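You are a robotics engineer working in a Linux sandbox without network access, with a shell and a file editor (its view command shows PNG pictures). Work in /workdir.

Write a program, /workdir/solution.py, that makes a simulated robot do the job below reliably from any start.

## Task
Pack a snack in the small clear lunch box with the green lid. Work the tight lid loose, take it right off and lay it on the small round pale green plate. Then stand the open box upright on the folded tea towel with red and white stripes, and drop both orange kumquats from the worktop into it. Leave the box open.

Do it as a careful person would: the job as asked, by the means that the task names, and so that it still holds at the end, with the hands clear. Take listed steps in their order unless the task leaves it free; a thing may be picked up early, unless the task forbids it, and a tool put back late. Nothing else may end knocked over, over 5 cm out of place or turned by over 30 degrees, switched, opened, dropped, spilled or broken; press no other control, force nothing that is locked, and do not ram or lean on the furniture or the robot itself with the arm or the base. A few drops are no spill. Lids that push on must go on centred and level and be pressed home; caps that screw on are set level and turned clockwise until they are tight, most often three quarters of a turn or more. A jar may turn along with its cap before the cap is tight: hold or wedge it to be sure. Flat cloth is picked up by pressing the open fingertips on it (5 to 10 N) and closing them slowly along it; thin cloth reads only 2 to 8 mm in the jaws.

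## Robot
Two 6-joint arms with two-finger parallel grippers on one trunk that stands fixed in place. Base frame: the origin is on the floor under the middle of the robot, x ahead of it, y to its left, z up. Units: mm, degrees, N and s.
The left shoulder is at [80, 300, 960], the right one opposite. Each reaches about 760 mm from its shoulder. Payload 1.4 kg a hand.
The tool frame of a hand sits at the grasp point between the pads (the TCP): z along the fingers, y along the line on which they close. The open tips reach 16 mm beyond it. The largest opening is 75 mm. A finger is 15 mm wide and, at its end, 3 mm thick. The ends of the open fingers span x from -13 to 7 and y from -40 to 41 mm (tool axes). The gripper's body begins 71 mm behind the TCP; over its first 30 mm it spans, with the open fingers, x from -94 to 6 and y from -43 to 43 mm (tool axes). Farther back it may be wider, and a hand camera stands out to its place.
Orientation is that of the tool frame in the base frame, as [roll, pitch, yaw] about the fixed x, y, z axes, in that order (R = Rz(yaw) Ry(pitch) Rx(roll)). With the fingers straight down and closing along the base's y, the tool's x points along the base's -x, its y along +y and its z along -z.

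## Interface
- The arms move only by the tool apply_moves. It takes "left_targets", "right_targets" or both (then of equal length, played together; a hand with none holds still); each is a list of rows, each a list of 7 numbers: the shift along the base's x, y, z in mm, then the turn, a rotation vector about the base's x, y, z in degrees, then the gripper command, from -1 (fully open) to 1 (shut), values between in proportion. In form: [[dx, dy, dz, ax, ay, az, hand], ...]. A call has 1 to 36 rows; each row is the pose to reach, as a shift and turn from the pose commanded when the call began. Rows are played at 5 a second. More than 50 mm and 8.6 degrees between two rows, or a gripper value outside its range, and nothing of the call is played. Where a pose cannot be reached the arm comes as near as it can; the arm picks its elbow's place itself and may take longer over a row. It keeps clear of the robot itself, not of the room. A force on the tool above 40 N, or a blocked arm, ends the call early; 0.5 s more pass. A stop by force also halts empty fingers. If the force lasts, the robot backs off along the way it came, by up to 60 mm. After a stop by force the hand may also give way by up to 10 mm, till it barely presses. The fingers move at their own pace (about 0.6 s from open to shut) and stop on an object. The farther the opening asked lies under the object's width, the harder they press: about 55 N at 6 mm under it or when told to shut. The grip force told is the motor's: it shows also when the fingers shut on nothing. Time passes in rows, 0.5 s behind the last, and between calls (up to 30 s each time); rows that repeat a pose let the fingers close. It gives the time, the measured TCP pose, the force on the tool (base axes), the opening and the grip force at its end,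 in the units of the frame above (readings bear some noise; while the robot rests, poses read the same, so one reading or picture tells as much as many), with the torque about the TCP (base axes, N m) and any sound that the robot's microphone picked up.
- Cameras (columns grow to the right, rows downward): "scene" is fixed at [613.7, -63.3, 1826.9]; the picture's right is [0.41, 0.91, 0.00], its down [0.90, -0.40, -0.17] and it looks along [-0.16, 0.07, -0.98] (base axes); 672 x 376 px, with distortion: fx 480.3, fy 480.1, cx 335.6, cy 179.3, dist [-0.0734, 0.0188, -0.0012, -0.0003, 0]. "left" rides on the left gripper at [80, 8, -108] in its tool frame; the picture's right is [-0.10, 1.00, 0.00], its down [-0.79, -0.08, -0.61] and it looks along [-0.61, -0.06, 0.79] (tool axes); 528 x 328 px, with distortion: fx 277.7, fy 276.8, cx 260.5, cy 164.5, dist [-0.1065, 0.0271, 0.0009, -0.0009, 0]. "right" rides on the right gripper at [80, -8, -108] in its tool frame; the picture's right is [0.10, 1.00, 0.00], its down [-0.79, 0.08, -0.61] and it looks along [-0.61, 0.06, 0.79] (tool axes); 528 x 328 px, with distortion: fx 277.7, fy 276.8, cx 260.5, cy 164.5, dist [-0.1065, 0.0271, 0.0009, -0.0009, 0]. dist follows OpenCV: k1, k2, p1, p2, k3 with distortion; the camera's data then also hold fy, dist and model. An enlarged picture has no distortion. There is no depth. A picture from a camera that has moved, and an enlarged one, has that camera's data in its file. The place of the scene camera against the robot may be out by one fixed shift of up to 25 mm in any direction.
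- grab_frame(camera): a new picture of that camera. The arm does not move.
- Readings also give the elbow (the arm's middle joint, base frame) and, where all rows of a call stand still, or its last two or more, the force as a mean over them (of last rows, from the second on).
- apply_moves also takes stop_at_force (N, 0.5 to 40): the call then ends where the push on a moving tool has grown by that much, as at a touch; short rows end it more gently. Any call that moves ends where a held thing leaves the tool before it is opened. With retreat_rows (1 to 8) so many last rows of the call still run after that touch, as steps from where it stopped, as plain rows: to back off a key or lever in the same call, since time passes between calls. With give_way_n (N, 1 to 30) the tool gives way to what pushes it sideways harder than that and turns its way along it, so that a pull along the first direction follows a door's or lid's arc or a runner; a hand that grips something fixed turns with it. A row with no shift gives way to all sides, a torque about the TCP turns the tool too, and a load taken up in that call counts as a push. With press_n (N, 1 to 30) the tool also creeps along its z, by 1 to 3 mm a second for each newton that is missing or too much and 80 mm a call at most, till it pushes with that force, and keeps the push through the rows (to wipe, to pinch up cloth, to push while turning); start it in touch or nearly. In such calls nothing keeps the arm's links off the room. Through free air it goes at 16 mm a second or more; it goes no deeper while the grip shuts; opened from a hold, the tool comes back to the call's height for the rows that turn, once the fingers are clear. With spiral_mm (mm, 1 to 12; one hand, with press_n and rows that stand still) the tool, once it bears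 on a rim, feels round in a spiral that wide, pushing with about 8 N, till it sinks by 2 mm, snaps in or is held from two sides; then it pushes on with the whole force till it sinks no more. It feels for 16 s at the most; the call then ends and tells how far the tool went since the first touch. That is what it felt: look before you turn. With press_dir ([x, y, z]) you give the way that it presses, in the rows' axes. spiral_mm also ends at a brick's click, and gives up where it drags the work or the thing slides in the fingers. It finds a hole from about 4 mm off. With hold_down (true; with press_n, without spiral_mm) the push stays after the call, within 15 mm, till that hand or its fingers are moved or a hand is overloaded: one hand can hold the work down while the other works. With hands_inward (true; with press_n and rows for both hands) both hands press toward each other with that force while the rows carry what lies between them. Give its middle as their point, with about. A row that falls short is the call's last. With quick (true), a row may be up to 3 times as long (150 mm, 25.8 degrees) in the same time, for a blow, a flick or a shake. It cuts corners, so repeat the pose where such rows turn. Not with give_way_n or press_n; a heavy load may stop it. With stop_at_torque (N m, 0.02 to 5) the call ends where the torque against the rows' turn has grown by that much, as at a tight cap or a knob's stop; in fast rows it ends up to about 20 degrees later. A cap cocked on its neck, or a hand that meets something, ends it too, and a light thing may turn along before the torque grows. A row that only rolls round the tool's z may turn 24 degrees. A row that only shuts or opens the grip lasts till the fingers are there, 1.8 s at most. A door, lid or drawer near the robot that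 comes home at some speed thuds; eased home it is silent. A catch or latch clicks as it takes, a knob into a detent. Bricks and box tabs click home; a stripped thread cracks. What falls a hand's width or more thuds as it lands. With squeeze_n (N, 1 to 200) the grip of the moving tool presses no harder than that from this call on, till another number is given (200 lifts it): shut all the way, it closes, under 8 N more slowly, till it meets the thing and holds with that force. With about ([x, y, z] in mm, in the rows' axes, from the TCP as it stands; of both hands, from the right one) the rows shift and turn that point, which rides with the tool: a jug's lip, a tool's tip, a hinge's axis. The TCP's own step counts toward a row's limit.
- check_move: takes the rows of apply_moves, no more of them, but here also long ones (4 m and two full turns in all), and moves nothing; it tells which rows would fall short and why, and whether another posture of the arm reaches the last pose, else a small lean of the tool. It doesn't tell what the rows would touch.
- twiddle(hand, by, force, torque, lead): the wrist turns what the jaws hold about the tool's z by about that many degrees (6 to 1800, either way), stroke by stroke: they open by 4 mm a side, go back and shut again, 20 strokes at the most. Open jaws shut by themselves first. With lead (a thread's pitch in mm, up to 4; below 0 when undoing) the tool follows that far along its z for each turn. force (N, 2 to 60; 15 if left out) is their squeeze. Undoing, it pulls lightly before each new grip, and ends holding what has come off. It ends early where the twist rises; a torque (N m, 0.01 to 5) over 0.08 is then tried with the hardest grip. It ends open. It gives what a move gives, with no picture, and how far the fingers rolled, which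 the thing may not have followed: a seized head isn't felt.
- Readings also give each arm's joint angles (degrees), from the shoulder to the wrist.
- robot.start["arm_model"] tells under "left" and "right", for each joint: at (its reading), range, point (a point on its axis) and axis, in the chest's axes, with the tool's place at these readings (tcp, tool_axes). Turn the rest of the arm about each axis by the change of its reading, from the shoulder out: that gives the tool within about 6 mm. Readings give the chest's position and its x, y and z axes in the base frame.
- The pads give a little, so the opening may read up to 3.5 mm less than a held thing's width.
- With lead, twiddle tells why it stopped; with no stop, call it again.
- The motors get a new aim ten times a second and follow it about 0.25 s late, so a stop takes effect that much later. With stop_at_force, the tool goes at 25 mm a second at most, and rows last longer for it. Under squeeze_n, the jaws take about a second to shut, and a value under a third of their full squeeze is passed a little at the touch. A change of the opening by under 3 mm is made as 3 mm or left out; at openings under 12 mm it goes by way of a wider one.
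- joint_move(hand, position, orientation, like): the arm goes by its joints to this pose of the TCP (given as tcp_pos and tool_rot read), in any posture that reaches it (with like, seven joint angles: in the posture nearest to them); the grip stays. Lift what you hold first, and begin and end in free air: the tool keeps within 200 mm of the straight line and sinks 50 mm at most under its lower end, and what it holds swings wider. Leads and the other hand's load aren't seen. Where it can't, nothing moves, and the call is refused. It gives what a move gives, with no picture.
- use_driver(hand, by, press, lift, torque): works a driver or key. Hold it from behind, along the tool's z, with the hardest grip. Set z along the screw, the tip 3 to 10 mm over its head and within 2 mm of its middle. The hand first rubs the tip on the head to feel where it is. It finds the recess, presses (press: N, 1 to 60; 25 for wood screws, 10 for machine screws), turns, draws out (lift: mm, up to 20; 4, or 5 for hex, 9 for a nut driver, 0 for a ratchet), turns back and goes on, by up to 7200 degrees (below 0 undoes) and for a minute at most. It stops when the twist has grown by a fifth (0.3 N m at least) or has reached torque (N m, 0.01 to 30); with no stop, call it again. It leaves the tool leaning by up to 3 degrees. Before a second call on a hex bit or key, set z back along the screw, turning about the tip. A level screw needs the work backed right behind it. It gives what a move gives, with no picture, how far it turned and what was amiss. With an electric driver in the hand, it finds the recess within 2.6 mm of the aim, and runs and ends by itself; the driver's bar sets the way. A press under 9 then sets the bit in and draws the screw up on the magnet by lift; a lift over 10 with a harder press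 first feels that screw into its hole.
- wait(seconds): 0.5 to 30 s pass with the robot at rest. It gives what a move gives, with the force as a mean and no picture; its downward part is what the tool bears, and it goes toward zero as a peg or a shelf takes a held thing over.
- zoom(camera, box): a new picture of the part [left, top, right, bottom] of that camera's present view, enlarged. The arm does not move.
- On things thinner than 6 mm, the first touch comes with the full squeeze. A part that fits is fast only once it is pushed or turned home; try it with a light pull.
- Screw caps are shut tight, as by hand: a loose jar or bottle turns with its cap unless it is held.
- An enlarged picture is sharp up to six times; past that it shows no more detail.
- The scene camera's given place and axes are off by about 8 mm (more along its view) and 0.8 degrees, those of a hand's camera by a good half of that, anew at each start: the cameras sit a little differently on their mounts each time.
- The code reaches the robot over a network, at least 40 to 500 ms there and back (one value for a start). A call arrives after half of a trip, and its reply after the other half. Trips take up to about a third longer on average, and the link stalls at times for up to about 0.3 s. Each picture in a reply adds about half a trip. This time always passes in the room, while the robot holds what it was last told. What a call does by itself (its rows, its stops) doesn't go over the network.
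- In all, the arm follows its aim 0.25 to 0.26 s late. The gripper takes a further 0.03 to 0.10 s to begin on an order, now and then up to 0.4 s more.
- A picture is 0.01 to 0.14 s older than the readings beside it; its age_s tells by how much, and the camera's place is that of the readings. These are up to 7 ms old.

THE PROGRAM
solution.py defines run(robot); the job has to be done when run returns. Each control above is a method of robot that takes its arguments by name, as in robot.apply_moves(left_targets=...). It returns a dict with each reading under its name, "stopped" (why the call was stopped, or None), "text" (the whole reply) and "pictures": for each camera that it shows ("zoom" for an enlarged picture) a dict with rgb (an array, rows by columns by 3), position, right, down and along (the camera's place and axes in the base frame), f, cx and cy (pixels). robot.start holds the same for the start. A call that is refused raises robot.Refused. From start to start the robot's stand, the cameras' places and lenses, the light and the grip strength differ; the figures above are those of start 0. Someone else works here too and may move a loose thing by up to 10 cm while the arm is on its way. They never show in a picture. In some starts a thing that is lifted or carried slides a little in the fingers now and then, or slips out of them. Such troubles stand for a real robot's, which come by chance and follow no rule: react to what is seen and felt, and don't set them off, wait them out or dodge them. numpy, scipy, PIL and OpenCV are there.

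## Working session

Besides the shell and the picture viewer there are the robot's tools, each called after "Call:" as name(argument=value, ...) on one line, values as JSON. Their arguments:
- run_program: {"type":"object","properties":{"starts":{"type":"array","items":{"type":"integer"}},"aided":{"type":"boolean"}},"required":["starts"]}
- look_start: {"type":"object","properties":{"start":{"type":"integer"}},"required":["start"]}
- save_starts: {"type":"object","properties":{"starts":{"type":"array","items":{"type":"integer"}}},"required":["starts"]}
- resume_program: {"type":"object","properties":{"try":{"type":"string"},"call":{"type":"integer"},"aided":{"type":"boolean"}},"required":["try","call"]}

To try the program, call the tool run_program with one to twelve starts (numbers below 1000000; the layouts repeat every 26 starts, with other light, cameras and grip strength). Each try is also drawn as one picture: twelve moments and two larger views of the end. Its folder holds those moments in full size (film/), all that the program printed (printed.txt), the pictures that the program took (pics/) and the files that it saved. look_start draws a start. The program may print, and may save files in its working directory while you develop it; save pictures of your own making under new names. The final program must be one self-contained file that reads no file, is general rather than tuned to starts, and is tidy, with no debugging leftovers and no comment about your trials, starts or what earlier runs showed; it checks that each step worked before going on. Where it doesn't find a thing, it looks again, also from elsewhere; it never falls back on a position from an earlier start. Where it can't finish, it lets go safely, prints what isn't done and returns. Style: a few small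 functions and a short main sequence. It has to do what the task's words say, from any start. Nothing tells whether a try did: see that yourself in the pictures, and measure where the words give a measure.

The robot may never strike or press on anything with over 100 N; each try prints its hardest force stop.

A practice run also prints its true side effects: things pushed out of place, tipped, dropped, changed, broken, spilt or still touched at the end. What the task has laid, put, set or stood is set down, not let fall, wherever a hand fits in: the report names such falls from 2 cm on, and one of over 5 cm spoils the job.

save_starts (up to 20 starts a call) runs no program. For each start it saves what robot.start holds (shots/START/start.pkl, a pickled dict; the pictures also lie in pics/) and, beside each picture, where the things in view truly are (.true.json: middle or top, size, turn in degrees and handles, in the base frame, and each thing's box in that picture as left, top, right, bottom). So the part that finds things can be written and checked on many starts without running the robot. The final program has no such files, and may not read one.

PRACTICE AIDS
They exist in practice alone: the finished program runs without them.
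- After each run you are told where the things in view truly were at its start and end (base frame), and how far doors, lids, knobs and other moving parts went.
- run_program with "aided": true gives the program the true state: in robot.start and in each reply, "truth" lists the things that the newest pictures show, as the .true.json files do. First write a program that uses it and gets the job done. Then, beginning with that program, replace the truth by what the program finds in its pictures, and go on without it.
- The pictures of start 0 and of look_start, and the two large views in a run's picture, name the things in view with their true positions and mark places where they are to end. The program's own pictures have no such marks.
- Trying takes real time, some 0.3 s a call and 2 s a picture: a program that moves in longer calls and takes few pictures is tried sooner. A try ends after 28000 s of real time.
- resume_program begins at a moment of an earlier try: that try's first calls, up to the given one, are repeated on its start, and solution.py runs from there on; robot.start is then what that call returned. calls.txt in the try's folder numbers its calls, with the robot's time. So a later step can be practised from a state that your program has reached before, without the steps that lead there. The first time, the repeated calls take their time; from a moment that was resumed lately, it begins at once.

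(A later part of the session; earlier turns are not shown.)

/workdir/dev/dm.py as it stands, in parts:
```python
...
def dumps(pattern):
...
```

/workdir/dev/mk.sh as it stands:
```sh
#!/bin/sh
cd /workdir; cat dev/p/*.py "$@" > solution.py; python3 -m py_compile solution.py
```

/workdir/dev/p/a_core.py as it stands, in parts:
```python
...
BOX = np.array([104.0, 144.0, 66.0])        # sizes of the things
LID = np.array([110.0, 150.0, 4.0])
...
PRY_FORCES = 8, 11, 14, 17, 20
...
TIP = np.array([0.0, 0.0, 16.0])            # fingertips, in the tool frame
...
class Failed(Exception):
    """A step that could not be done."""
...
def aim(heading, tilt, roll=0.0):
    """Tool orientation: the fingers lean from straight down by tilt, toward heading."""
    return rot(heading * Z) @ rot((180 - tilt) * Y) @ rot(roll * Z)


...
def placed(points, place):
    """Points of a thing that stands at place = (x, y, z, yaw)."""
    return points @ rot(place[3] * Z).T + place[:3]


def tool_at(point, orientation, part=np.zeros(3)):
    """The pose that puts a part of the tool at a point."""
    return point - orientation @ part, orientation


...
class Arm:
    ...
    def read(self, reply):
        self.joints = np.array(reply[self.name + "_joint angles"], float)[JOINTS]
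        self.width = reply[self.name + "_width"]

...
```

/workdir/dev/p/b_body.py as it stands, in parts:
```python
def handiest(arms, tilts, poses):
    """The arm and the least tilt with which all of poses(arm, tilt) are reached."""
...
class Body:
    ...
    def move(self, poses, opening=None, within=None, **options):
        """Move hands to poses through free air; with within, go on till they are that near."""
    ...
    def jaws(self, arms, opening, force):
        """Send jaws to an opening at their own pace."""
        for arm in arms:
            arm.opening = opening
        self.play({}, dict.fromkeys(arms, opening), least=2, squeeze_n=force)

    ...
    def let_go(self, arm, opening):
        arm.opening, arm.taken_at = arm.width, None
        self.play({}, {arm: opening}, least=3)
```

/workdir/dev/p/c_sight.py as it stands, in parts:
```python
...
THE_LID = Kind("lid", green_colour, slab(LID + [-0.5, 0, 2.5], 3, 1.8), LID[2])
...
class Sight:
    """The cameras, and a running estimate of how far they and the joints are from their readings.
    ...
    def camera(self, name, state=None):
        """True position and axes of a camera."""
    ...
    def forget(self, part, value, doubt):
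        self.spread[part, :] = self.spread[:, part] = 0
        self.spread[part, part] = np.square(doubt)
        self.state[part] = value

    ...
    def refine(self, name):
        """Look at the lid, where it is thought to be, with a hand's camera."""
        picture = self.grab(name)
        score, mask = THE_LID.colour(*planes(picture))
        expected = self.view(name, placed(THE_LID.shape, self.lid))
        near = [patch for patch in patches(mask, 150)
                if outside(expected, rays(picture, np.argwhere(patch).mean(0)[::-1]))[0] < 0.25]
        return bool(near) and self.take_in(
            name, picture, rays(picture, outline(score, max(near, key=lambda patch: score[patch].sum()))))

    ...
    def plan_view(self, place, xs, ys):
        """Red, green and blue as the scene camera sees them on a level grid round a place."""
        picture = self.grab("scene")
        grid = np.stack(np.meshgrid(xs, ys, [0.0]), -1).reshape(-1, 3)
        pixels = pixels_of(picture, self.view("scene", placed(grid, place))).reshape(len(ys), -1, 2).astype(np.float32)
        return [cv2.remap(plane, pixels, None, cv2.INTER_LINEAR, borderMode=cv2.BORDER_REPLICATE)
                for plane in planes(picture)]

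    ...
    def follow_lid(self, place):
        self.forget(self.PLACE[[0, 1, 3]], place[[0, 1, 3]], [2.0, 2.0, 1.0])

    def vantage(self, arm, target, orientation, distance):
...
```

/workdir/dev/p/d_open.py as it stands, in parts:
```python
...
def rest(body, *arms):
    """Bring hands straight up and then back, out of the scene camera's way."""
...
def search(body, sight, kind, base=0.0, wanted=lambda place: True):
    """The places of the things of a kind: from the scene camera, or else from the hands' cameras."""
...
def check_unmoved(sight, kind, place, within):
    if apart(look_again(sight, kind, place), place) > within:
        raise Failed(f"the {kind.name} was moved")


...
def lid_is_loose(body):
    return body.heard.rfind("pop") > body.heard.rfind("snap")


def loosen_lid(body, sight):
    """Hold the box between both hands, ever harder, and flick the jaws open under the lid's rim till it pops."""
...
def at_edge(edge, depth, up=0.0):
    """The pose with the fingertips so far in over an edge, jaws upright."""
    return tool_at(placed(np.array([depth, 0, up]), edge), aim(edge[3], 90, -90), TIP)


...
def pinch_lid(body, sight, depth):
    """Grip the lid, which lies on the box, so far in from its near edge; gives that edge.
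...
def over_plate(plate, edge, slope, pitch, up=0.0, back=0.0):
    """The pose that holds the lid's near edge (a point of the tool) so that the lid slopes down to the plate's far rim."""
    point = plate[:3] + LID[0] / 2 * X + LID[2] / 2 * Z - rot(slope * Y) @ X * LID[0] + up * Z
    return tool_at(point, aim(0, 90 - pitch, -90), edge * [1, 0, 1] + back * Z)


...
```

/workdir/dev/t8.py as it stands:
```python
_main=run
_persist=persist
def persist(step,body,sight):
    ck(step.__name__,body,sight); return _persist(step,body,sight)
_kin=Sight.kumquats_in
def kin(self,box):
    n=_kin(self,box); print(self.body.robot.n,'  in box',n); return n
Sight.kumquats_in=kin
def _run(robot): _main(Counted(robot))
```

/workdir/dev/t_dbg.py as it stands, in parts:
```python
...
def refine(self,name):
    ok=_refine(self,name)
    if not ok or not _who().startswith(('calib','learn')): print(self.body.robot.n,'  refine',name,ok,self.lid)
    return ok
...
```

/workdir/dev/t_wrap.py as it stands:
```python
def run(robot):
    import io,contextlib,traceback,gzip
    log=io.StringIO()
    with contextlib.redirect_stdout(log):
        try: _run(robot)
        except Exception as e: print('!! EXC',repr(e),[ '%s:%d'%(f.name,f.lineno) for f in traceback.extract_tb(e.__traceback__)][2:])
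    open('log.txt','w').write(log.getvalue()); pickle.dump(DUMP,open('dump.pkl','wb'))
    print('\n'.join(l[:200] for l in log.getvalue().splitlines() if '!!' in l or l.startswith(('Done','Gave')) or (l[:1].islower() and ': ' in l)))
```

Call:
run_program(starts=[35,38,33,34], aided=true)

```text
start 35: the program ran to its end; ended at 112 s after 66 calls; force stops 0; side effects: none; picture: runs/037_start35/film.png
truly, at the start (base frame, mm): food box middle [620.0, -130.0, 903.0], turned -90.0 degrees; folded tea towel middle [660.0, 70.0, 878.0], turned -90.0 degrees; kumquat middle [530.0, -30.0, 883.0], turned -90.0 degrees; kumquat middle [529.0, 50.0, 883.0], turned -90.0 degrees; small plate middle [600.0, -330.0, 880.0], turned -90.0 degrees; food box lid middle [620.0, -130.0, 938.0], turned -90.0 degrees; peninsula top drawer middle [737.0, 118.0, 708.0], slid to 0.0 (shut 0.0, open 450.0); tumbler middle [845.0, 300.0, 925.0], turned -90.0 degrees
truly, at the end (base frame, mm): food box middle [569.0, -115.0, 903.0], turned -104.0 degrees; folded tea towel middle [660.0, 70.0, 878.0], turned -90.0 degrees; kumquat middle [524.0, -28.0, 883.0], turned -92.0 degrees; kumquat middle [529.0, 50.0, 883.0], turned -90.0 degrees; small plate middle [600.0, -330.0, 880.0], turned -90.0 degrees; food box lid middle [569.0, -115.0, 939.0], turned -103.0 degrees
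truly, parts that move: peninsula top drawer slides from 0 (shut) to 450 (open) mm: 0 at the start, 0 to 0 on the way, 0 at the end
   !! 51 ['heard: pop'] None 85.6 loosen_lid:655<persist:856
!! before [ 0.  0. 36.] 0.0 [605.0, -123.0, 903.0]
!! after [ 0.  0. 36.] 1.0 [569.0, -115.0, 903.0]

start 38: the program ran to its end; ended at 98 s after 49 calls; force stops 0; side effects: none; picture: runs/037_start38/film.png
truly, at the start (base frame, mm): food box middle [620.0, -130.0, 903.0], turned -90.0 degrees; folded tea towel middle [660.0, 70.0, 878.0], turned -90.0 degrees; kumquat middle [530.0, -30.0, 883.0], turned -90.0 degrees; kumquat middle [529.0, 50.0, 883.0], turned -90.0 degrees; small plate middle [600.0, -330.0, 880.0], turned -90.0 degrees; food box lid middle [620.0, -130.0, 938.0], turned -90.0 degrees; peninsula top drawer middle [737.0, 118.0, 708.0], slid to 0.0 (shut 0.0, open 450.0); rice bowl middle [822.0, -350.0, 897.0], turned -90.0 degrees; tumbler middle [845.0, 300.0, 925.0], turned -90.0 degrees
truly, at the end (base frame, mm): food box middle [592.0, -131.0, 903.0], turned -91.0 degrees; folded tea towel middle [660.0, 70.0, 878.0], turned -90.0 degrees; kumquat middle [530.0, -30.0, 883.0], turned -90.0 degrees; kumquat middle [529.0, 50.0, 883.0], turned -90.0 degrees; small plate middle [600.0, -330.0, 880.0], turned -90.0 degrees; food box lid middle [582.0, -130.0, 938.0], turned -91.0 degrees
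truly, parts that move: peninsula top drawer slides from 0 (shut) to 450 (open) mm: 0 at the start, 0 to 0 on the way, 0 at the end; peninsula middle drawer slides from 0 (shut) to 450 (open) mm: 0 at the start, 0 to 0 on the way, 0 at the end
   !! 34 ['heard: pop'] None 68.1 loosen_lid:655<persist:856
!! before [-6.  1. 35.] 0.0 [619.0, -130.0, 903.0]
!! after [-10.   1.  35.] 0.0 [592.0, -131.0, 903.0]

start 33: the program ran to its end; ended at 121 s after 81 calls; force stops 0; side effects: none; picture: runs/037_start33/film.png
truly, at the start (base frame, mm): food box middle [620.0, -30.0, 903.0], turned -90.0 degrees; folded tea towel middle [660.0, 170.0, 878.0], turned -90.0 degrees; kumquat middle [530.0, 70.0, 883.0], turned -90.0 degrees; kumquat middle [529.0, 150.0, 883.0], turned -90.0 degrees; small plate middle [600.0, -230.0, 880.0], turned -90.0 degrees; food box lid middle [620.0, -30.0, 938.0], turned -90.0 degrees; peninsula top drawer middle [737.0, 218.0, 708.0], slid to 0.0 (shut 0.0, open 450.0); rice bowl middle [822.0, -250.0, 897.0], turned -90.0 degrees; peninsula cupboard door middle [539.0, -366.0, 479.0], turned to 0.0 degrees (shut 0.0, open 88.0); tumbler middle [835.0, 280.0, 925.0], turned -90.0 degrees
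truly, at the end (base frame, mm): food box middle [608.0, -29.0, 903.0], turned -99.0 degrees; folded tea towel middle [660.0, 170.0, 878.0], turned -90.0 degrees; kumquat middle [530.0, 70.0, 883.0], turned -90.0 degrees; kumquat middle [529.0, 150.0, 883.0], turned -90.0 degrees; small plate middle [600.0, -230.0, 880.0], turned -90.0 degrees; food box lid middle [582.0, -31.0, 938.0], turned -102.0 degrees
truly, parts that move: peninsula top drawer slides from 0 (shut) to 450 (open) mm: 0 at the start, 0 to 0 on the way, 0 at the end; peninsula cupboard door turns from 0 (shut) to 88 (open) degrees: 0 at the start, 0 to 0 on the way, 0 at the end; peninsula middle drawer slides from 0 (shut) to 450 (open) mm: 0 at the start, 0 to 0 on the way, 0 at the end
   !! 62 ['heard: pop'] None 89.9 loosen_lid:655<persist:856
!! before [ 4. -4. 35.] -4.0 [608.0, -29.0, 903.0]
!! after [-26.  -2.  35.] -3.0 [608.0, -29.0, 903.0]

start 34: the program ran to its end; ended at 95 s after 56 calls; force stops 0; side effects: none; picture: runs/037_start34/film.png
truly, at the start (base frame, mm): food box middle [620.0, -80.0, 903.0], turned -90.0 degrees; folded tea towel middle [660.0, 120.0, 878.0], turned -90.0 degrees; kumquat middle [530.0, 20.0, 883.0], turned -90.0 degrees; kumquat middle [529.0, 100.0, 883.0], turned -90.0 degrees; small plate middle [600.0, -280.0, 880.0], turned -90.0 degrees; food box lid middle [620.0, -80.0, 938.0], turned -90.0 degrees; peninsula top drawer middle [737.0, 168.0, 708.0], slid to 0.0 (shut 0.0, open 450.0); rice bowl middle [822.0, -300.0, 897.0], turned -90.0 degrees; tumbler middle [835.0, 230.0, 925.0], turned -90.0 degrees; peninsula cupboard door middle [539.0, -416.0, 479.0], turned to 0.0 degrees (shut 0.0, open 88.0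); tumbler middle [845.0, 350.0, 925.0], turned -90.0 degrees
truly, at the end (base frame, mm): food box middle [586.0, -83.0, 903.0], turned -91.0 degrees; folded tea towel middle [660.0, 120.0, 878.0], turned -90.0 degrees; kumquat middle [530.0, 20.0, 883.0], turned -90.0 degrees; kumquat middle [529.0, 100.0, 883.0], turned -90.0 degrees; small plate middle [600.0, -280.0, 880.0], turned -90.0 degrees; food box lid middle [585.0, -83.0, 939.0], turned -93.0 degrees
truly, parts that move: peninsula top drawer slides from 0 (shut) to 450 (open) mm: 0 at the start, 0 to 0 on the way, 0 at the end; peninsula cupboard door turns from 0 (shut) to 88 (open) degrees: 0 at the start, 0 to 0 on the way, 0 at the end; peninsula middle drawer slides from 0 (shut) to 450 (open) mm: 0 at the start, 0 to 0 on the way, 0 at the end
   !! 37 ['heard: pop'] None 64.0 loosen_lid:655<persist:856
!! before [ 0.  1. 36.] -2.0 [620.0, -82.0, 903.0]
!! after [-1.  0. 36.] -2.0 [586.0, -83.0, 903.0]
```

```bash
cd /workdir; for r in 034_start34 034_start33 037_start33 037_start35; do echo $r; grep -E "^[0-9]+ [0-9]+s (loosen_lid|squeeze)|pop|see lid" runs/$r/log.txt | sed -n '3,$p' | awk '/pop/{p=1} {print} p&&/see/{exit}' | sed -E 's/ [0-9]+s //; s/:[0-9]+<[a-z_]+:[0-9]+//; s/w[0-9.]+ //g' | grep -v "see lid"| cut -c1-110; done
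```

```text
034_start34
33squeeze l [590.7  -4.6 915.9] F[-4  5  0] | r [ 593.2 -148.1  918.9] F[ 3 -2  0]
34squeeze l [590.3  -7.1 916.5] F[-3  8  1] | r [ 591.9 -145.5  918.6] F[-1 -9  2]
35loosen_lid l [593.5  -6.8 923.1] F[-4  9  1] | r [ 594.6 -146.7  922.2] F[-1 -8  2]
42squeeze l [594.7  -6.2 920. ] F[-4  4  2] | r [ 592.8 -149.7  916.4] F[-2 -3  1]
43squeeze l [592.3 -11.2 921.1] F[-1 11  2] | r [ 591.1 -146.2  916.4] F[  2 -10   2]
44loosen_lid l [596.2  -9.4 926.1] F[ 0 10  2] | r [ 593.9 -146.7  923.1] F[  0 -10   3]
50squeeze l [592.9  -8.2 919.1] F[-4  4  1] | r [ 591.5 -151.7  917.8] F[-2 -2  2]
51squeeze l [590.6 -14.4 920.2] F[-2 15  2] | r [ 591.2 -146.6  918. ] F[ -1 -13   0]
52loosen_lid l [594.6 -13.7 925.7] F[ 0 14  2] | r [ 594.3 -147.4  923.6] F[ -2 -12   1]
57squeeze l [591.5 -10.3 916. ] F[-3  4  1] | r [ 593.4 -153.6  918.5] F[-2 -3  2]
58squeeze l [588.7 -17.6 917. ] F[-1 15  2] | r [ 590.5 -148.1  917.9] F[  2 -16   2]
59loosen_lid l [592.7 -16.7 924.3] F[ 1 14  1] | r [ 592.8 -148.7  922.4] F[  2 -16   2]
64squeeze l [589.9 -12.8 922.5] F[-4  4  2] | r [ 589.2 -156.2  918.4] F[ 5 -2 -1]
65squeeze l [586.9 -21.1 924.8] F[ 0 19  2] | r [ 585.4 -149.1  917.9] F[ -3 -19   2]
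   !! 66 ['heard: pop'] None 104.7 loosen_lid
66loosen_lid l [590.9 -20.2 931. ] F[ 1 20  3] | r [ 589.4 -149.7  925.8] F[ -1 -19   3]
034_start33
32squeeze l [590.5  51.9 919.8] F[-1  3  1] | r [589.7 -93.3 917.8] F[-2 -2 -1]
33squeeze l [589.8  49.2 919.7] F[-3  8  2] | r [589.  -90.2 918.9] F[ 0 -8  0]
34loosen_lid l [592.2  49.8 925.4] F[-1  7  1] | r [591.4 -90.5 923.4] F[-2 -8  0]
41squeeze l [592.2  50.3 920.8] F[-5  2  2] | r [590.2 -94.6 919.8] F[-2 -3  2]
42squeeze l [590.5  46.2 920.4] F[-1 10  2] | r [588.9 -89.7 920.4] F[  1 -10   2]
43loosen_lid l [593.8  47.4 925.3] F[-2  9  2] | r [592.  -90.5 924.9] F[ 1 -9  2]
48squeeze l [591.9  49.1 919.3] F[-3  3  2] | r [588.3 -95.2 919.1] F[-5 -4  1]
49squeeze l [590.   43.4 920.2] F[ 0 12  2] | r [586.7 -89.7 920.5] F[ -3 -14   2]
50loosen_lid l [593.1  44.3 925.1] F[ 0 12  2] | r [589.7 -90.  926.7] F[ -2 -13   3]
56squeeze l [594.   53.1 921.2] F[-4  2  1] | r [571.9 -89.8 922.6] F[-4 -4  1]
57squeeze l [590.7  45.  920.5] F[ 0 14  2] | r [569.8 -84.1 923.4] F[ -2 -16   0]
   !! 58 ['heard: pop'] None 86.0 loosen_lid
58loosen_lid l [595.5  46.3 928.3] F[ 4 14  2] | r [572.8 -84.6 928. ] F[ -4 -16   1]
037_start33
34squeeze l [589.7  50.1 922.2] F[-4  2  3] | r [591.2 -93.9 922.3] F[-3 -3  3]
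35squeeze l [589.4  47.7 922.7] F[-2  7  1] | r [590.9 -91.2 922.7] F[-4 -8  1]
36loosen_lid l [592.6  48.8 927.9] F[-1  7  1] | r [593.6 -91.8 926.5] F[-1 -7  2]
45squeeze l [589.9  49.8 921. ] F[-4  3  2] | r [591.1 -94.7 922.4] F[ 0 -2 -3]
46squeeze l [588.5  44.1 921. ] F[-3 11  2] | r [589.1 -90.9 922. ] F[ -3 -11   2]
47loosen_lid l [592.1  45.8 926. ] F[-1 12  2] | r [591.8 -91.4 926.3] F[ -1 -10   2]
53squeeze l [592.6  48.4 921.5] F[-4  4  1] | r [589.  -95.6 923.4] F[-4 -4  2]
54squeeze l [590.9  41.6 922.5] F[ 1 13  1] | r [587.4 -90.8 923.6] F[ -1 -13   2]
55loosen_lid l [594.   42.9 928.4] F[ 2 11  2] | r [589.6 -90.5 927.2] F[ -1 -13   2]
60squeeze l [594.1  53.2 920. ] F[-3  3  0] | r [570.1 -89.6 924.4] F[-7 -4  3]
61squeeze l [589.3  44.9 920.7] F[ 6 14  1] | r [568.3 -83.2 925.7] F[ -4 -14   1]
   !! 62 ['heard: pop'] None 89.9 loosen_lid
62loosen_lid l [593.7  45.5 928.5] F[ 6 14  2] | r [570.7 -83.9 929.8] F[ -4 -17   4]
037_start35
32squeeze l [608.6 -54.4 921.4] F[-4  4  1] | r [ 608.2 -199.5  918. ] F[ 2 -3  1]
33squeeze l [607.  -56.9 922.1] F[0 7 1] | r [ 607.3 -196.9  918.6] F[ 1 -7  1]
34loosen_lid l [608.5 -55.3 922.6] F[-3  9  3] | r [ 609.2 -197.7  920.5] F[ 0 -6  0]
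40squeeze l [608.  -53.6 916.4] F[-4  6  2] | r [ 606.3 -198.   921.4] F[ 4 -2 -1]
41squeeze l [605.9 -57.4 916.9] F[-2 12  2] | r [ 605.3 -195.1  921.3] F[ -1 -11   2]
42loosen_lid l [609.3 -56.3 922.1] F[-1 12  2] | r [ 605.7 -194.9  921.7] F[  0 -11   2]
49squeeze l [606.2 -49.8 919.5] F[-2  4  2] | r [ 590.2 -194.1  917.8] F[-2 -3  1]
50squeeze l [604.5 -55.7 921.5] F[-3 15  2] | r [ 588.8 -189.8  917.9] F[ -3 -13   2]
   !! 51 ['heard: pop'] None 85.6 loosen_lid
51loosen_lid l [606.7 -54.8 923.7] F[-3 15  3] | r [ 591.6 -190.1  922. ] F[ -2 -14   2]
```

```bash
cd /workdir; sed -n '/^def lid_is_loose/,/^def at_box_wall/p' dev/p/d_open.py | head -150; grep -n "def find_front" -A6 dev/p/c_sight.py; grep -n PRY_FORCES dev/p/*
```

```text
def lid_is_loose(body):
    return body.heard.rfind("pop") > body.heard.rfind("snap")


def loosen_lid(body, sight):
    """Hold the box between both hands, ever harder, and flick the jaws open under the lid's rim till it pops."""
    lid = search(body, sight, THE_LID, BOX[2])[0]
    sight.follow_lid(home_in(sight, THE_LID, lid, lambda place: stand_off(body, pry_holds(body, place), 30, 55, opening=0)))
    for arm in body.arms:
        sight.refine(arm.name)
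    for force in PRY_FORCES:
        holds = pry_holds(body, sight.lid)
        stand_off(body, holds, 10, opening=0, within=2.5)
        check_unmoved(sight, THE_LID, sight.lid, 8)
        if squeeze(body, holds, 2) and squeeze(body, holds, force):
            body.jaws(body.arms, 20, 200)
        stand_off(body, holds, 14, step=15)
        sight.follow_lid(look_again(sight, THE_LID, sight.lid))
        if lid_is_loose(body):
            stand_off(body, holds, 30, 55)
            return rest(body)
    raise Failed("the lid stays tight")


# ---------------------------------------------------------------- moving the lid

def rake_lid(body, sight):
    """Reach over the loose lid with shut fingers and draw it by its far edge, so that it overhangs the box in front."""
    def path(arm, tilt):
        return [tool_at(placed(np.array([LID[0] / 2 + beyond, 0, up]), lid), aim(lid[3], tilt, -90 * -arm.side), TIP)
                for beyond, up in ((25, 45), (25, -7), (-12, -7), (0, 45))]

    lid = search(body, sight, THE_LID, BOX[2])[0]
    arm, tilt = handiest([body.right], range(40, 71, 5), path)
    over, behind, drawn, clear = path(arm, tilt)
    body.move({arm: over}, opening=0)
    check_unmoved(sight, THE_LID, lid, 8)
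    body.move({arm: behind}, step=15, within=3)
    body.move({arm: drawn}, step=8)
    body.move({arm: clear}, step=15)
    rest(body, arm)


def at_edge(edge, depth, up=0.0):
    """The pose with the fingertips so far in over an edge, jaws upright."""
    return tool_at(placed(np.array([depth, 0, up]), edge), aim(edge[3], 90, -90), TIP)


def near_edge(arm, lid):
    """The middle of the lid's near edge, with the heading nearest to square in which the hand can work there."""
    def edge(swing):
        return np.r_[placed(-LID[0] / 2 * X - LID[2] / 2 * Z, lid), lid[3] + swing]

    return edge(handiest([arm], sorted(range(-30, 31, 6), key=abs), lambda arm, swing: [
        at_edge(edge(swing), depth, up) for depth, up in ((-70, 60), (-40, 0), (19, 0))])[1])


def pinch_lid(body, sight, depth):
    """Grip the lid, which lies on the box, so far in from its near edge; gives that edge.

    The jaws are held a little high: the lower finger is to touch first, or the lid would snap shut again.
    """
    arm = body.right
    lid = search(body, sight, THE_LID, BOX[2])[0]
    sight.follow_lid(home_in(sight, THE_LID, lid, lambda place: body.move({arm: at_edge(near_edge(arm, place), -70, 60)}, 30)))
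    sight.refine(arm.name)
    edge = near_edge(arm, sight.lid)
    body.move({arm: at_edge(edge, -12, 3)}, within=2)
    check_unmoved(sight, THE_LID, sight.lid, 8)
    body.move({arm: at_edge(edge, depth, 3)}, step=12)
    body.grip(arm, 25, 1)
    if not lid_is_loose(body):
        raise Failed("the lid snapped shut again")
    return edge


def free_lid(body, sight):
    """Loosen the lid, lift it by its narrow rim and set it down overhanging the box, where a deep grip can take it."""
    arm = body.right
    if not lid_is_loose(body):
        loosen_lid(body, sight)
    edge = pinch_lid(body, sight, 7)
    for depth, up in ((7, 14), (-18, 14), (-18, 2)):
        body.move({arm: at_edge(edge, depth, up)}, step=15)
    body.let_go(arm, 20)
    body.move({arm: at_edge(edge, -40, 3)}, step=15)
    body.move({arm: at_edge(edge, -70, 60)})
    if not lid_is_loose(body) or apart(search(body, sight, THE_LID, BOX[2])[0], sight.lid) < 11:
        raise Failed("the lid did not come free")


def over_plate(plate, edge, slope, pitch, up=0.0, back=0.0):
    """The pose that holds the lid's near edge (a point of the tool) so that the lid slopes down to the plate's far rim."""
    point = plate[:3] + LID[0] / 2 * X + LID[2] / 2 * Z - rot(slope * Y) @ X * LID[0] + up * Z
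    return tool_at(point, aim(0, 90 - pitch, -90), edge * [1, 0, 1] + back * Z)


def lay_lid(body, sight):
    """Take the lid off and lay it on the plate: far edge first, then the lower finger dips away under the near edge."""
    arm = body.right
    plate = search(body, sight, THE_PLATE)[0]
    body.move({arm: at_edge(pinch_lid(body, sight, 19), 19, 25)})
    position, orientation = arm.pose()
    lid = look_again(sight, THE_LID, np.r_[sight.lid[:2], position[2] + LID[2] / 2, sight.lid[3]])
    edge = orientation.T @ (lid[:3] - position) - LID[0] / 2 * Z
    plate = home_in(sight, THE_PLATE, look_again(sight, THE_PLATE, plate),
                    lambda place: body.move({arm: over_plate(place, edge, 10, 0, 55)}))
    body.move({arm: over_plate(plate, edge, 10, 10, 20)})
    body.move({arm: over_plate(plate, edge, 10, 10)}, step=15)
    body.let_go(arm, 16)
    body.move({arm: over_plate(plate, edge, 0, 30, 8, 6)}, opening=24, step=15)
    body.move({arm: over_plate(plate, edge, 0, 30, 10, 45)}, step=15)
    rest(body, arm)
    confirm(sight, THE_LID, plate, PLATE[2], 30)


# ---------------------------------------------------------------- the box and the kumquats

def at_box_wall(arm, box, tilt, up=0.0):
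205:    def find_front(self):
206-        """Find the x of the worktop's front edge: where the dark top begins, on the robot's side of the box."""
207-        xs, ys = np.arange(-260, -50, 2), np.arange(-350, 450, 8)
208-        grey = np.log(10 + self.plan_view(np.r_[self.lid[:2], self.worktop, 0], xs, ys)[1])
209-        self.front = self.lid[0] + xs[2 + (grey[:, :-3] - grey[:, 3:]).clip(-0.5, 0.5).mean(0).argmax()]
210-
211-    def kumquats_in(self, box):
dev/p/a_core.py:19:PRY_FORCES = 8, 11, 14, 17, 20
dev/p/d_open.py:123:    for force in PRY_FORCES:
```

```bash
cd /workdir; python3 - <<'E'
def sub(f,a,b):
    s=open(f).read(); assert s.count(a)==1,(f,a,s.count(a)); open(f,'w').write(s.replace(a,b))
C='dev/p/c_sight.py'; D='dev/p/d_open.py'
s=open(C).read(); a=s.index('    def find_front(self):'); b=s.index('    def kumquats_in')
s=s[:a]+'''    def dark_from(self, place, xs, ys):
        """The x, counted from a place, at which the dark worktop begins."""
        grey = np.log(10 + self.plan_view(place, xs, ys)[1])
        return xs[2 + (grey[:, :-4] - grey[:, 4:]).clip(-0.6, 0.6).mean(0).argmax()]

    def find_front(self):
        """Find the worktop's front edge, on the robot's side of the box."""
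        foot = np.r_[self.lid[:2], self.worktop, 0]
        self.front = foot[0] + self.dark_from(foot, np.arange(-260, -50, 1.5), np.arange(-350, 450, 8))

    def drawn_back(self, lid):
        """How far the lid lies drawn off the box toward the robot, going by where the box ends behind it."""
        return self.dark_from(lid, np.arange(45, 125), np.arange(-40, 41, 4)) - BOX[0] / 2

'''+s[b:]
open(C,'w').write(s)
sub(C,'''        self.forget(self.PLACE[[0, 1, 3]], place[[0, 1, 3]], [2.0, 2.0, 1.0])
''','''        """Take note that the lid now lies at about this place."""
        self.forget(self.PLACE[[0, 1, 3]], place[[0, 1, 3]], [15.0, 15.0, 5.0])
        self.refine("scene")
''')
sub(C,'''"""Look at the lid, where it is thought to be, with a hand's camera."""''','''"""Look at the lid where it is thought to be; tells whether it was seen."""''')
sub('dev/p/a_core.py','PRY_FORCES = 8, 11, 14, 17, 20','PRIES = (8, 21), (11, 24), (14, 27), (17, 28), (20, 28), (23, 28)   # squeeze on the box, and flick of the jaws')
sub(D,'for force in PRY_FORCES:','for force, flick in PRIES:')
sub(D,'body.jaws(body.arms, 20, 200)','body.jaws(body.arms, flick, 200)')
s=open(D).read(); a=s.index('def rake_lid('); b=s.index('def at_edge(')
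s=s[:a]+s[b:]
a=s.index('def free_lid('); b=s.index('def over_plate(')
s=s[:a]+'''def hop_lid(body, sight):
    """Push in till the lower finger meets the box, lift the lid by its narrow rim and set it down nearer."""
    arm = body.right
    edge = pinch_lid(body, sight, 13)
    for depth, up in ((13, 14), (-14, 14), (-14, 2)):
        body.move({arm: at_edge(edge, depth, up)}, step=15)
    body.let_go(arm, 20)
    body.move({arm: at_edge(edge, -40, 3)}, step=15)
    body.move({arm: at_edge(edge, -70, 60)})


def rake_lid(body, sight):
    """Reach over the lid with shut fingers and draw it nearer by its far edge, in case no rim stands out in front."""
    def path(arm, tilt):
        return [tool_at(placed(np.array([LID[0] / 2 + beyond, 0, up]), lid), aim(lid[3], tilt, -90), TIP)
                for beyond, up in ((33, 45), (33, -7), (0, -7), (10, 45))]

    lid = search(body, sight, THE_LID, BOX[2])[0]
    arm, tilt = handiest([body.right], range(40, 71, 5), path)
    over, behind, drawn, clear = path(arm, tilt)
    body.move({arm: over}, opening=0)
    check_unmoved(sight, THE_LID, lid, 8)
    body.move({arm: behind}, step=15, within=3)
    body.move({arm: drawn}, step=8)
    body.move({arm: clear}, step=15)
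    rest(body, arm)


def free_lid(body, sight):
    """Loosen the lid and bring it to overhang the box, where a deep grip can take it."""
    def overhangs():
        return sight.drawn_back(search(body, sight, THE_LID, BOX[2])[0]) > 10

    if not lid_is_loose(body):
        loosen_lid(body, sight)
    elif not overhangs():
        with suppress(Failed):
            rake_lid(body, sight)
    if not overhangs():
        hop_lid(body, sight)
    if not (lid_is_loose(body) and overhangs()):
        raise Failed("the lid did not come free")


'''+s[b:]
open(D,'w').write(s)
sub(D,'pinch_lid(body, sight, 19), 19, 25)','pinch_lid(body, sight, 21), 21, 25)')
sub(D,'(-40, 0), (19, 0))','(-40, 0), (21, 0))')
E
cat > dev/k30.py <<'E'
from dm import *
last=None; fr=[]
for run,d,s in dumps('runs/03[247]*'):
    if d['kind']=='lid' and d['name']=='scene' and d['found'] and abs(d['base']-66)<2:
        if run!=last:
            f0=s.front; s.find_front(); print('\n',run,'front %.0f %.0f'%(f0,s.front),end=': '); last=run; prev=None
        t=d['truth']; tr=''
        if 'food box' in t and 'food box lid' in t: tr='(%d)'%(t['food box']['centre'][0]-t['food box lid']['centre'][0])
        k='%d%s'%(s.drawn_back(d['found'][0]),tr)
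        if k!=prev: print(k,end=' ')
        prev=k
E
python3 dev/k30.py
```

```text
 032_start11 front 498 496: 1(0) 2(0) 25(25) 
 032_start12 front 498 497: 2(0) 23(23) 
 032_start13 front 488 486: 2(0) 24(24) 
 032_start14 front 496 494: 2(0) 2(1) 24(25) 
 032_start15 front 503 502: 2(0) 3(0) 14(14) 
 032_start4 front 497 496: 2(0) 15(15) 
 032_start7 front 489 488: 2(0) 24(24) 
 032_start8 front 488 487: 2(0) 2(-1) 14(13) 
 034_start26 front 498 497: 2 25 
 034_start32 front 501 500: 2 26 
 034_start33 front 487 485: 2 24 
 034_start34 front 485 483: 2 26 
 034_start35 front 508 507: 2 
 034_start36 front 475 475: 3 2 3 26 
 034_start37 front 486 486: 3 2 3 2 26 
 034_start38 front 491 491: 3 17 6 5 6 5 6 32 
 037_start33 front 487 486: 2(0) 2(-4) 26(26) 
 037_start34 front 484 483: 2(0) 2(1) 
 037_start35 front 509 508: 2(0) 
 037_start38 front 492 492: 3(0) 5(6) 10(10) 
```

```bash
cd /workdir; cat >> dev/t8.py <<'E'
_db=Sight.drawn_back
def db(self,lid):
    n=_db(self,lid); print(self.body.robot.n,'  drawn back',n); return n
Sight.drawn_back=db
E
sed -i "s/if not ok or not _who().startswith(('calib','learn')):/if not ok or not _who().startswith(('calib','learn','follow')):/" dev/t_dbg.py
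dev/mk.sh dev/t_dbg.py dev/t8.py dev/t_wrap.py
```

```text
(no output)
```

Call:
run_program(starts=[35,38,39,40,41,42,43,44])

```text
start 35: the program ran to its end; ended at 206 s after 132 calls; force stops 0; side effects: none; picture: runs/038_start35/film.png
truly, at the start (base frame, mm): food box middle [620.0, -130.0, 903.0], turned -90.0 degrees; folded tea towel middle [660.0, 70.0, 878.0], turned -90.0 degrees; kumquat middle [530.0, -30.0, 883.0], turned -90.0 degrees; kumquat middle [529.0, 50.0, 883.0], turned -90.0 degrees; small plate middle [600.0, -330.0, 880.0], turned -90.0 degrees; food box lid middle [620.0, -130.0, 938.0], turned -90.0 degrees; peninsula top drawer middle [737.0, 118.0, 708.0], slid to 0.0 (shut 0.0, open 450.0); tumbler middle [845.0, 300.0, 925.0], turned -90.0 degrees
truly, at the end (base frame, mm): food box middle [628.0, -132.0, 903.0], turned -90.0 degrees; folded tea towel middle [660.0, 70.0, 878.0], turned -90.0 degrees; kumquat middle [530.0, -30.0, 883.0], turned -90.0 degrees; kumquat middle [529.0, 50.0, 883.0], turned -90.0 degrees; food box lid middle [600.0, -331.0, 892.0], turned -90.0 degrees; small plate middle [601.0, -330.0, 880.0], turned -90.0 degrees
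truly, parts that move: peninsula top drawer slides from 0 (shut) to 450 (open) mm: 0 at the start, 0 to 0 on the way, 0 at the end
   !! 38 ['heard: pop'] None 66.3 loosen_lid:665<free_lid:743
lay_lid: the lid is not where it was put
lay_lid: the plate was not found
lay_lid: the plate was not found
lay_lid: the plate was not found
Gave up: the plate was not found. Not done: lay the lid on the plate; stand the box on the towel; put both kumquats into the box.

start 38: the program ran to its end; ended at 233 s after 132 calls; force stops 0; side effects: none; picture: runs/038_start38/film.png
truly, at the start (base frame, mm): food box middle [620.0, -130.0, 903.0], turned -90.0 degrees; folded tea towel middle [660.0, 70.0, 878.0], turned -90.0 degrees; kumquat middle [530.0, -30.0, 883.0], turned -90.0 degrees; kumquat middle [529.0, 50.0, 883.0], turned -90.0 degrees; small plate middle [600.0, -330.0, 880.0], turned -90.0 degrees; food box lid middle [620.0, -130.0, 938.0], turned -90.0 degrees; peninsula top drawer middle [737.0, 118.0, 708.0], slid to 0.0 (shut 0.0, open 450.0); rice bowl middle [822.0, -350.0, 897.0], turned -90.0 degrees; tumbler middle [845.0, 300.0, 925.0], turned -90.0 degrees
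truly, at the end (base frame, mm): food box middle [654.0, 72.0, 920.0], turned -90.0 degrees; folded tea towel middle [660.0, 70.0, 878.0], turned -90.0 degrees; kumquat middle [674.0, 49.0, 903.0], turned -69.0 degrees; kumquat middle [689.0, 89.0, 903.0], turned -93.0 degrees; food box lid middle [607.0, -330.0, 892.0], turned -91.0 degrees; small plate middle [601.0, -330.0, 880.0], turned -90.0 degrees
truly, parts that move: peninsula top drawer slides from 0 (shut) to 450 (open) mm: 0 at the start, 0 to 0 on the way, 0 at the end; peninsula middle drawer slides from 0 (shut) to 450 (open) mm: 0 at the start, 0 to 0 on the way, 0 at the end; peninsula cupboard door turns from 0 (shut) to 88 (open) degrees: 0 at the start, 0 to 0 on the way, 0 at the end
   !! 34 ['heard: pop'] None 67.2 loosen_lid:665<free_lid:743
Done.

start 39: the program ran to its end; ended at 212 s after 142 calls; force stops 0; side effects: none; picture: runs/038_start39/film.png
truly, at the start (base frame, mm): food box middle [620.0, -30.0, 903.0], turned -90.0 degrees; folded tea towel middle [660.0, 170.0, 878.0], turned -90.0 degrees; kumquat middle [530.0, 70.0, 883.0], turned -90.0 degrees; kumquat middle [529.0, 150.0, 883.0], turned -90.0 degrees; small plate middle [600.0, -230.0, 880.0], turned -90.0 degrees; food box lid middle [620.0, -30.0, 938.0], turned -90.0 degrees; peninsula top drawer middle [737.0, 218.0, 708.0], slid to 0.0 (shut 0.0, open 450.0); rice bowl middle [822.0, -250.0, 897.0], turned -90.0 degrees; peninsula cupboard door middle [539.0, -366.0, 479.0], turned to 0.0 degrees (shut 0.0, open 88.0); tumbler middle [835.0, 280.0, 925.0], turned -90.0 degrees
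truly, at the end (base frame, mm): food box middle [664.0, 169.0, 920.0], turned -89.0 degrees; folded tea towel middle [660.0, 170.0, 878.0], turned -90.0 degrees; kumquat middle [682.0, 148.0, 903.0], turned -66.0 degrees; kumquat middle [698.0, 184.0, 903.0], turned -98.0 degrees; food box lid middle [598.0, -233.0, 892.0], turned -90.0 degrees; small plate middle [601.0, -230.0, 880.0], turned -90.0 degrees
truly, parts that move: peninsula top drawer slides from 0 (shut) to 450 (open) mm: 0 at the start, 0 to 0 on the way, 0 at the end; peninsula cupboard door turns from 0 (shut) to 88 (open) degrees: 0 at the start, 0 to 0 on the way, 0 at the end; peninsula middle drawer slides from 0 (shut) to 450 (open) mm: 0 at the start, 0 to 0 on the way, 0 at the end
   !! 42 ['heard: pop'] None 68.5 loosen_lid:665<free_lid:743
Done.

start 40: the program ran to its end; ended at 200 s after 134 calls; force stops 0; side effects: none; picture: runs/038_start40/film.png
truly, at the start (base frame, mm): food box middle [620.0, -80.0, 903.0], turned -90.0 degrees; folded tea towel middle [660.0, 120.0, 878.0], turned -90.0 degrees; kumquat middle [530.0, 20.0, 883.0], turned -90.0 degrees; kumquat middle [529.0, 100.0, 883.0], turned -90.0 degrees; small plate middle [600.0, -280.0, 880.0], turned -90.0 degrees; food box lid middle [620.0, -80.0, 938.0], turned -90.0 degrees; peninsula top drawer middle [737.0, 168.0, 708.0], slid to 0.0 (shut 0.0, open 450.0); rice bowl middle [822.0, -300.0, 897.0], turned -90.0 degrees; peninsula cupboard door middle [539.0, -416.0, 479.0], turned to 0.0 degrees (shut 0.0, open 88.0); tumbler middle [835.0, 230.0, 925.0], turned -90.0 degrees
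truly, at the end (base frame, mm): food box middle [654.0, 141.0, 920.0], turned -91.0 degrees; folded tea towel middle [660.0, 121.0, 878.0], turned -90.0 degrees; kumquat middle [676.0, 131.0, 903.0], turned -75.0 degrees; kumquat middle [688.0, 166.0, 904.0], turned -80.0 degrees; food box lid middle [597.0, -284.0, 892.0], turned -91.0 degrees; small plate middle [601.0, -280.0, 880.0], turned -90.0 degrees
truly, parts that move: peninsula top drawer slides from 0 (shut) to 450 (open) mm: 0 at the start, 0 to 0 on the way, 0 at the end; peninsula cupboard door turns from 0 (shut) to 88 (open) degrees: 0 at the start, 0 to 0 on the way, 0 at the end; peninsula middle drawer slides from 0 (shut) to 450 (open) mm: 0 at the start, 0 to 0 on the way, 0 at the end
   !! 35 ['heard: pop'] None 59.5 loosen_lid:665<free_lid:743
Done.

start 41: the program ran to its end; ended at 192 s after 134 calls; force stops 0; side effects: none; picture: runs/038_start41/film.png
truly, at the start (base frame, mm): food box middle [620.0, -130.0, 903.0], turned -90.0 degrees; folded tea towel middle [660.0, 70.0, 878.0], turned -90.0 degrees; kumquat middle [530.0, -30.0, 883.0], turned -90.0 degrees; kumquat middle [529.0, 50.0, 883.0], turned -90.0 degrees; small plate middle [600.0, -330.0, 880.0], turned -90.0 degrees; food box lid middle [620.0, -130.0, 938.0], turned -90.0 degrees; peninsula top drawer middle [737.0, 118.0, 708.0], slid to 0.0 (shut 0.0, open 450.0); rice bowl middle [822.0, -350.0, 897.0], turned -90.0 degrees; tumbler middle [845.0, 300.0, 925.0], turned -90.0 degrees
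truly, at the end (base frame, mm): food box middle [656.0, 70.0, 920.0], turned -90.0 degrees; folded tea towel middle [660.0, 70.0, 878.0], turned -90.0 degrees; kumquat middle [685.0, 44.0, 903.0], turned -51.0 degrees; kumquat middle [689.0, 82.0, 903.0], turned -86.0 degrees; food box lid middle [603.0, -338.0, 892.0], turned -91.0 degrees; small plate middle [601.0, -330.0, 880.0], turned -90.0 degrees
truly, parts that move: peninsula top drawer slides from 0 (shut) to 450 (open) mm: 0 at the start, 0 to 0 on the way, 0 at the end; peninsula middle drawer slides from 0 (shut) to 450 (open) mm: 0 at the start, 0 to 0 on the way, 0 at the end; peninsula cupboard door turns from 0 (shut) to 88 (open) degrees: 0 at the start, 0 to 0 on the way, 0 at the end
   !! 35 ['heard: pop'] None 57.1 loosen_lid:665<free_lid:743
Done.

start 42: the program ran to its end; ended at 204 s after 140 calls; force stops 0; side effects: none; picture: runs/038_start42/film.png
truly, at the start (base frame, mm): food box middle [620.0, -30.0, 903.0], turned -90.0 degrees; folded tea towel middle [660.0, 170.0, 878.0], turned -90.0 degrees; kumquat middle [530.0, 70.0, 883.0], turned -90.0 degrees; kumquat middle [529.0, 150.0, 883.0], turned -90.0 degrees; small plate middle [600.0, -230.0, 880.0], turned -90.0 degrees; food box lid middle [620.0, -30.0, 938.0], turned -90.0 degrees; peninsula top drawer middle [737.0, 218.0, 708.0], slid to 0.0 (shut 0.0, open 450.0); rice bowl middle [822.0, -250.0, 897.0], turned -90.0 degrees; peninsula cupboard door middle [539.0, -366.0, 479.0], turned to 0.0 degrees (shut 0.0, open 88.0); tumbler middle [835.0, 280.0, 925.0], turned -90.0 degrees
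truly, at the end (base frame, mm): food box middle [666.0, 173.0, 920.0], turned -87.0 degrees; folded tea towel middle [660.0, 172.0, 878.0], turned -89.0 degrees; kumquat middle [687.0, 160.0, 903.0], turned -73.0 degrees; kumquat middle [700.0, 192.0, 903.0], turned -96.0 degrees; food box lid middle [598.0, -232.0, 892.0], turned -90.0 degrees; small plate middle [601.0, -230.0, 880.0], turned -90.0 degrees
truly, parts that move: peninsula top drawer slides from 0 (shut) to 450 (open) mm: 0 at the start, 0 to 0 on the way, 0 at the end; peninsula cupboard door turns from 0 (shut) to 88 (open) degrees: 0 at the start, 0 to 0 on the way, 0 at the end; peninsula middle drawer slides from 0 (shut) to 450 (open) mm: 0 at the start, 0 to 0 on the way, 0 at the end
   !! 34 ['heard: pop'] None 58.1 loosen_lid:665<free_lid:743
Done.

start 43: the program ran to its end; ended at 247 s after 159 calls; force stops 0; side effects: none; picture: runs/038_start43/film.png
truly, at the start (base frame, mm): food box middle [620.0, -80.0, 903.0], turned -90.0 degrees; folded tea towel middle [660.0, 120.0, 878.0], turned -90.0 degrees; kumquat middle [530.0, 20.0, 883.0], turned -90.0 degrees; kumquat middle [529.0, 100.0, 883.0], turned -90.0 degrees; small plate middle [600.0, -280.0, 880.0], turned -90.0 degrees; food box lid middle [620.0, -80.0, 938.0], turned -90.0 degrees; peninsula top drawer middle [737.0, 168.0, 708.0], slid to 0.0 (shut 0.0, open 450.0); rice bowl middle [822.0, -300.0, 897.0], turned -90.0 degrees; peninsula cupboard door middle [539.0, -416.0, 479.0], turned to 0.0 degrees (shut 0.0, open 88.0); tumbler middle [835.0, 230.0, 925.0], turned -90.0 degrees
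truly, at the end (base frame, mm): food box middle [660.0, 122.0, 920.0], turned -88.0 degrees; folded tea towel middle [660.0, 120.0, 878.0], turned -90.0 degrees; kumquat middle [678.0, 110.0, 903.0], turned -68.0 degrees; kumquat middle [679.0, 147.0, 904.0], turned -78.0 degrees; food box lid middle [598.0, -281.0, 892.0], turned -88.0 degrees; small plate middle [602.0, -280.0, 880.0], turned -90.0 degrees
truly, parts that move: peninsula top drawer slides from 0 (shut) to 450 (open) mm: 0 at the start, 0 to 0 on the way, 0 at the end; peninsula cupboard door turns from 0 (shut) to 88 (open) degrees: 0 at the start, 0 to 0 on the way, 0 at the end; peninsula middle drawer slides from 0 (shut) to 450 (open) mm: 0 at the start, 0 to 0 on the way, 0 at the end
   !! 58 ['heard: pop'] None 91.8 loosen_lid:665<free_lid:743
Done.

start 44: the program ran to its end; ended at 185 s after 136 calls; force stops 0; side effects: none; picture: runs/038_start44/film.png
truly, at the start (base frame, mm): food box middle [620.0, -130.0, 903.0], turned -90.0 degrees; folded tea towel middle [660.0, 70.0, 878.0], turned -90.0 degrees; kumquat middle [530.0, -30.0, 883.0], turned -90.0 degrees; kumquat middle [529.0, 50.0, 883.0], turned -90.0 degrees; small plate middle [600.0, -330.0, 880.0], turned -90.0 degrees; food box lid middle [620.0, -130.0, 938.0], turned -90.0 degrees; peninsula top drawer middle [737.0, 118.0, 708.0], slid to 0.0 (shut 0.0, open 450.0); rice bowl middle [822.0, -350.0, 897.0], turned -90.0 degrees; tumbler middle [845.0, 300.0, 925.0], turned -90.0 degrees
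truly, at the end (base frame, mm): food box middle [667.0, 70.0, 920.0], turned -90.0 degrees; folded tea towel middle [663.0, 69.0, 878.0], turned -91.0 degrees; kumquat middle [691.0, 40.0, 903.0], turned -47.0 degrees; kumquat middle [702.0, 77.0, 903.0], turned -100.0 degrees; food box lid middle [603.0, -335.0, 892.0], turned -91.0 degrees; small plate middle [601.0, -330.0, 880.0], turned -90.0 degrees
truly, parts that move: peninsula top drawer slides from 0 (shut) to 450 (open) mm: 0 at the start, 0 to 0 on the way, 0 at the end; peninsula middle drawer slides from 0 (shut) to 450 (open) mm: 0 at the start, 0 to 0 on the way, 0 at the end; peninsula cupboard door turns from 0 (shut) to 88 (open) degrees: 0 at the start, 0 to 0 on the way, 0 at the end
   !! 34 ['heard: pop'] None 52.9 loosen_lid:665<free_lid:743
Done.
```

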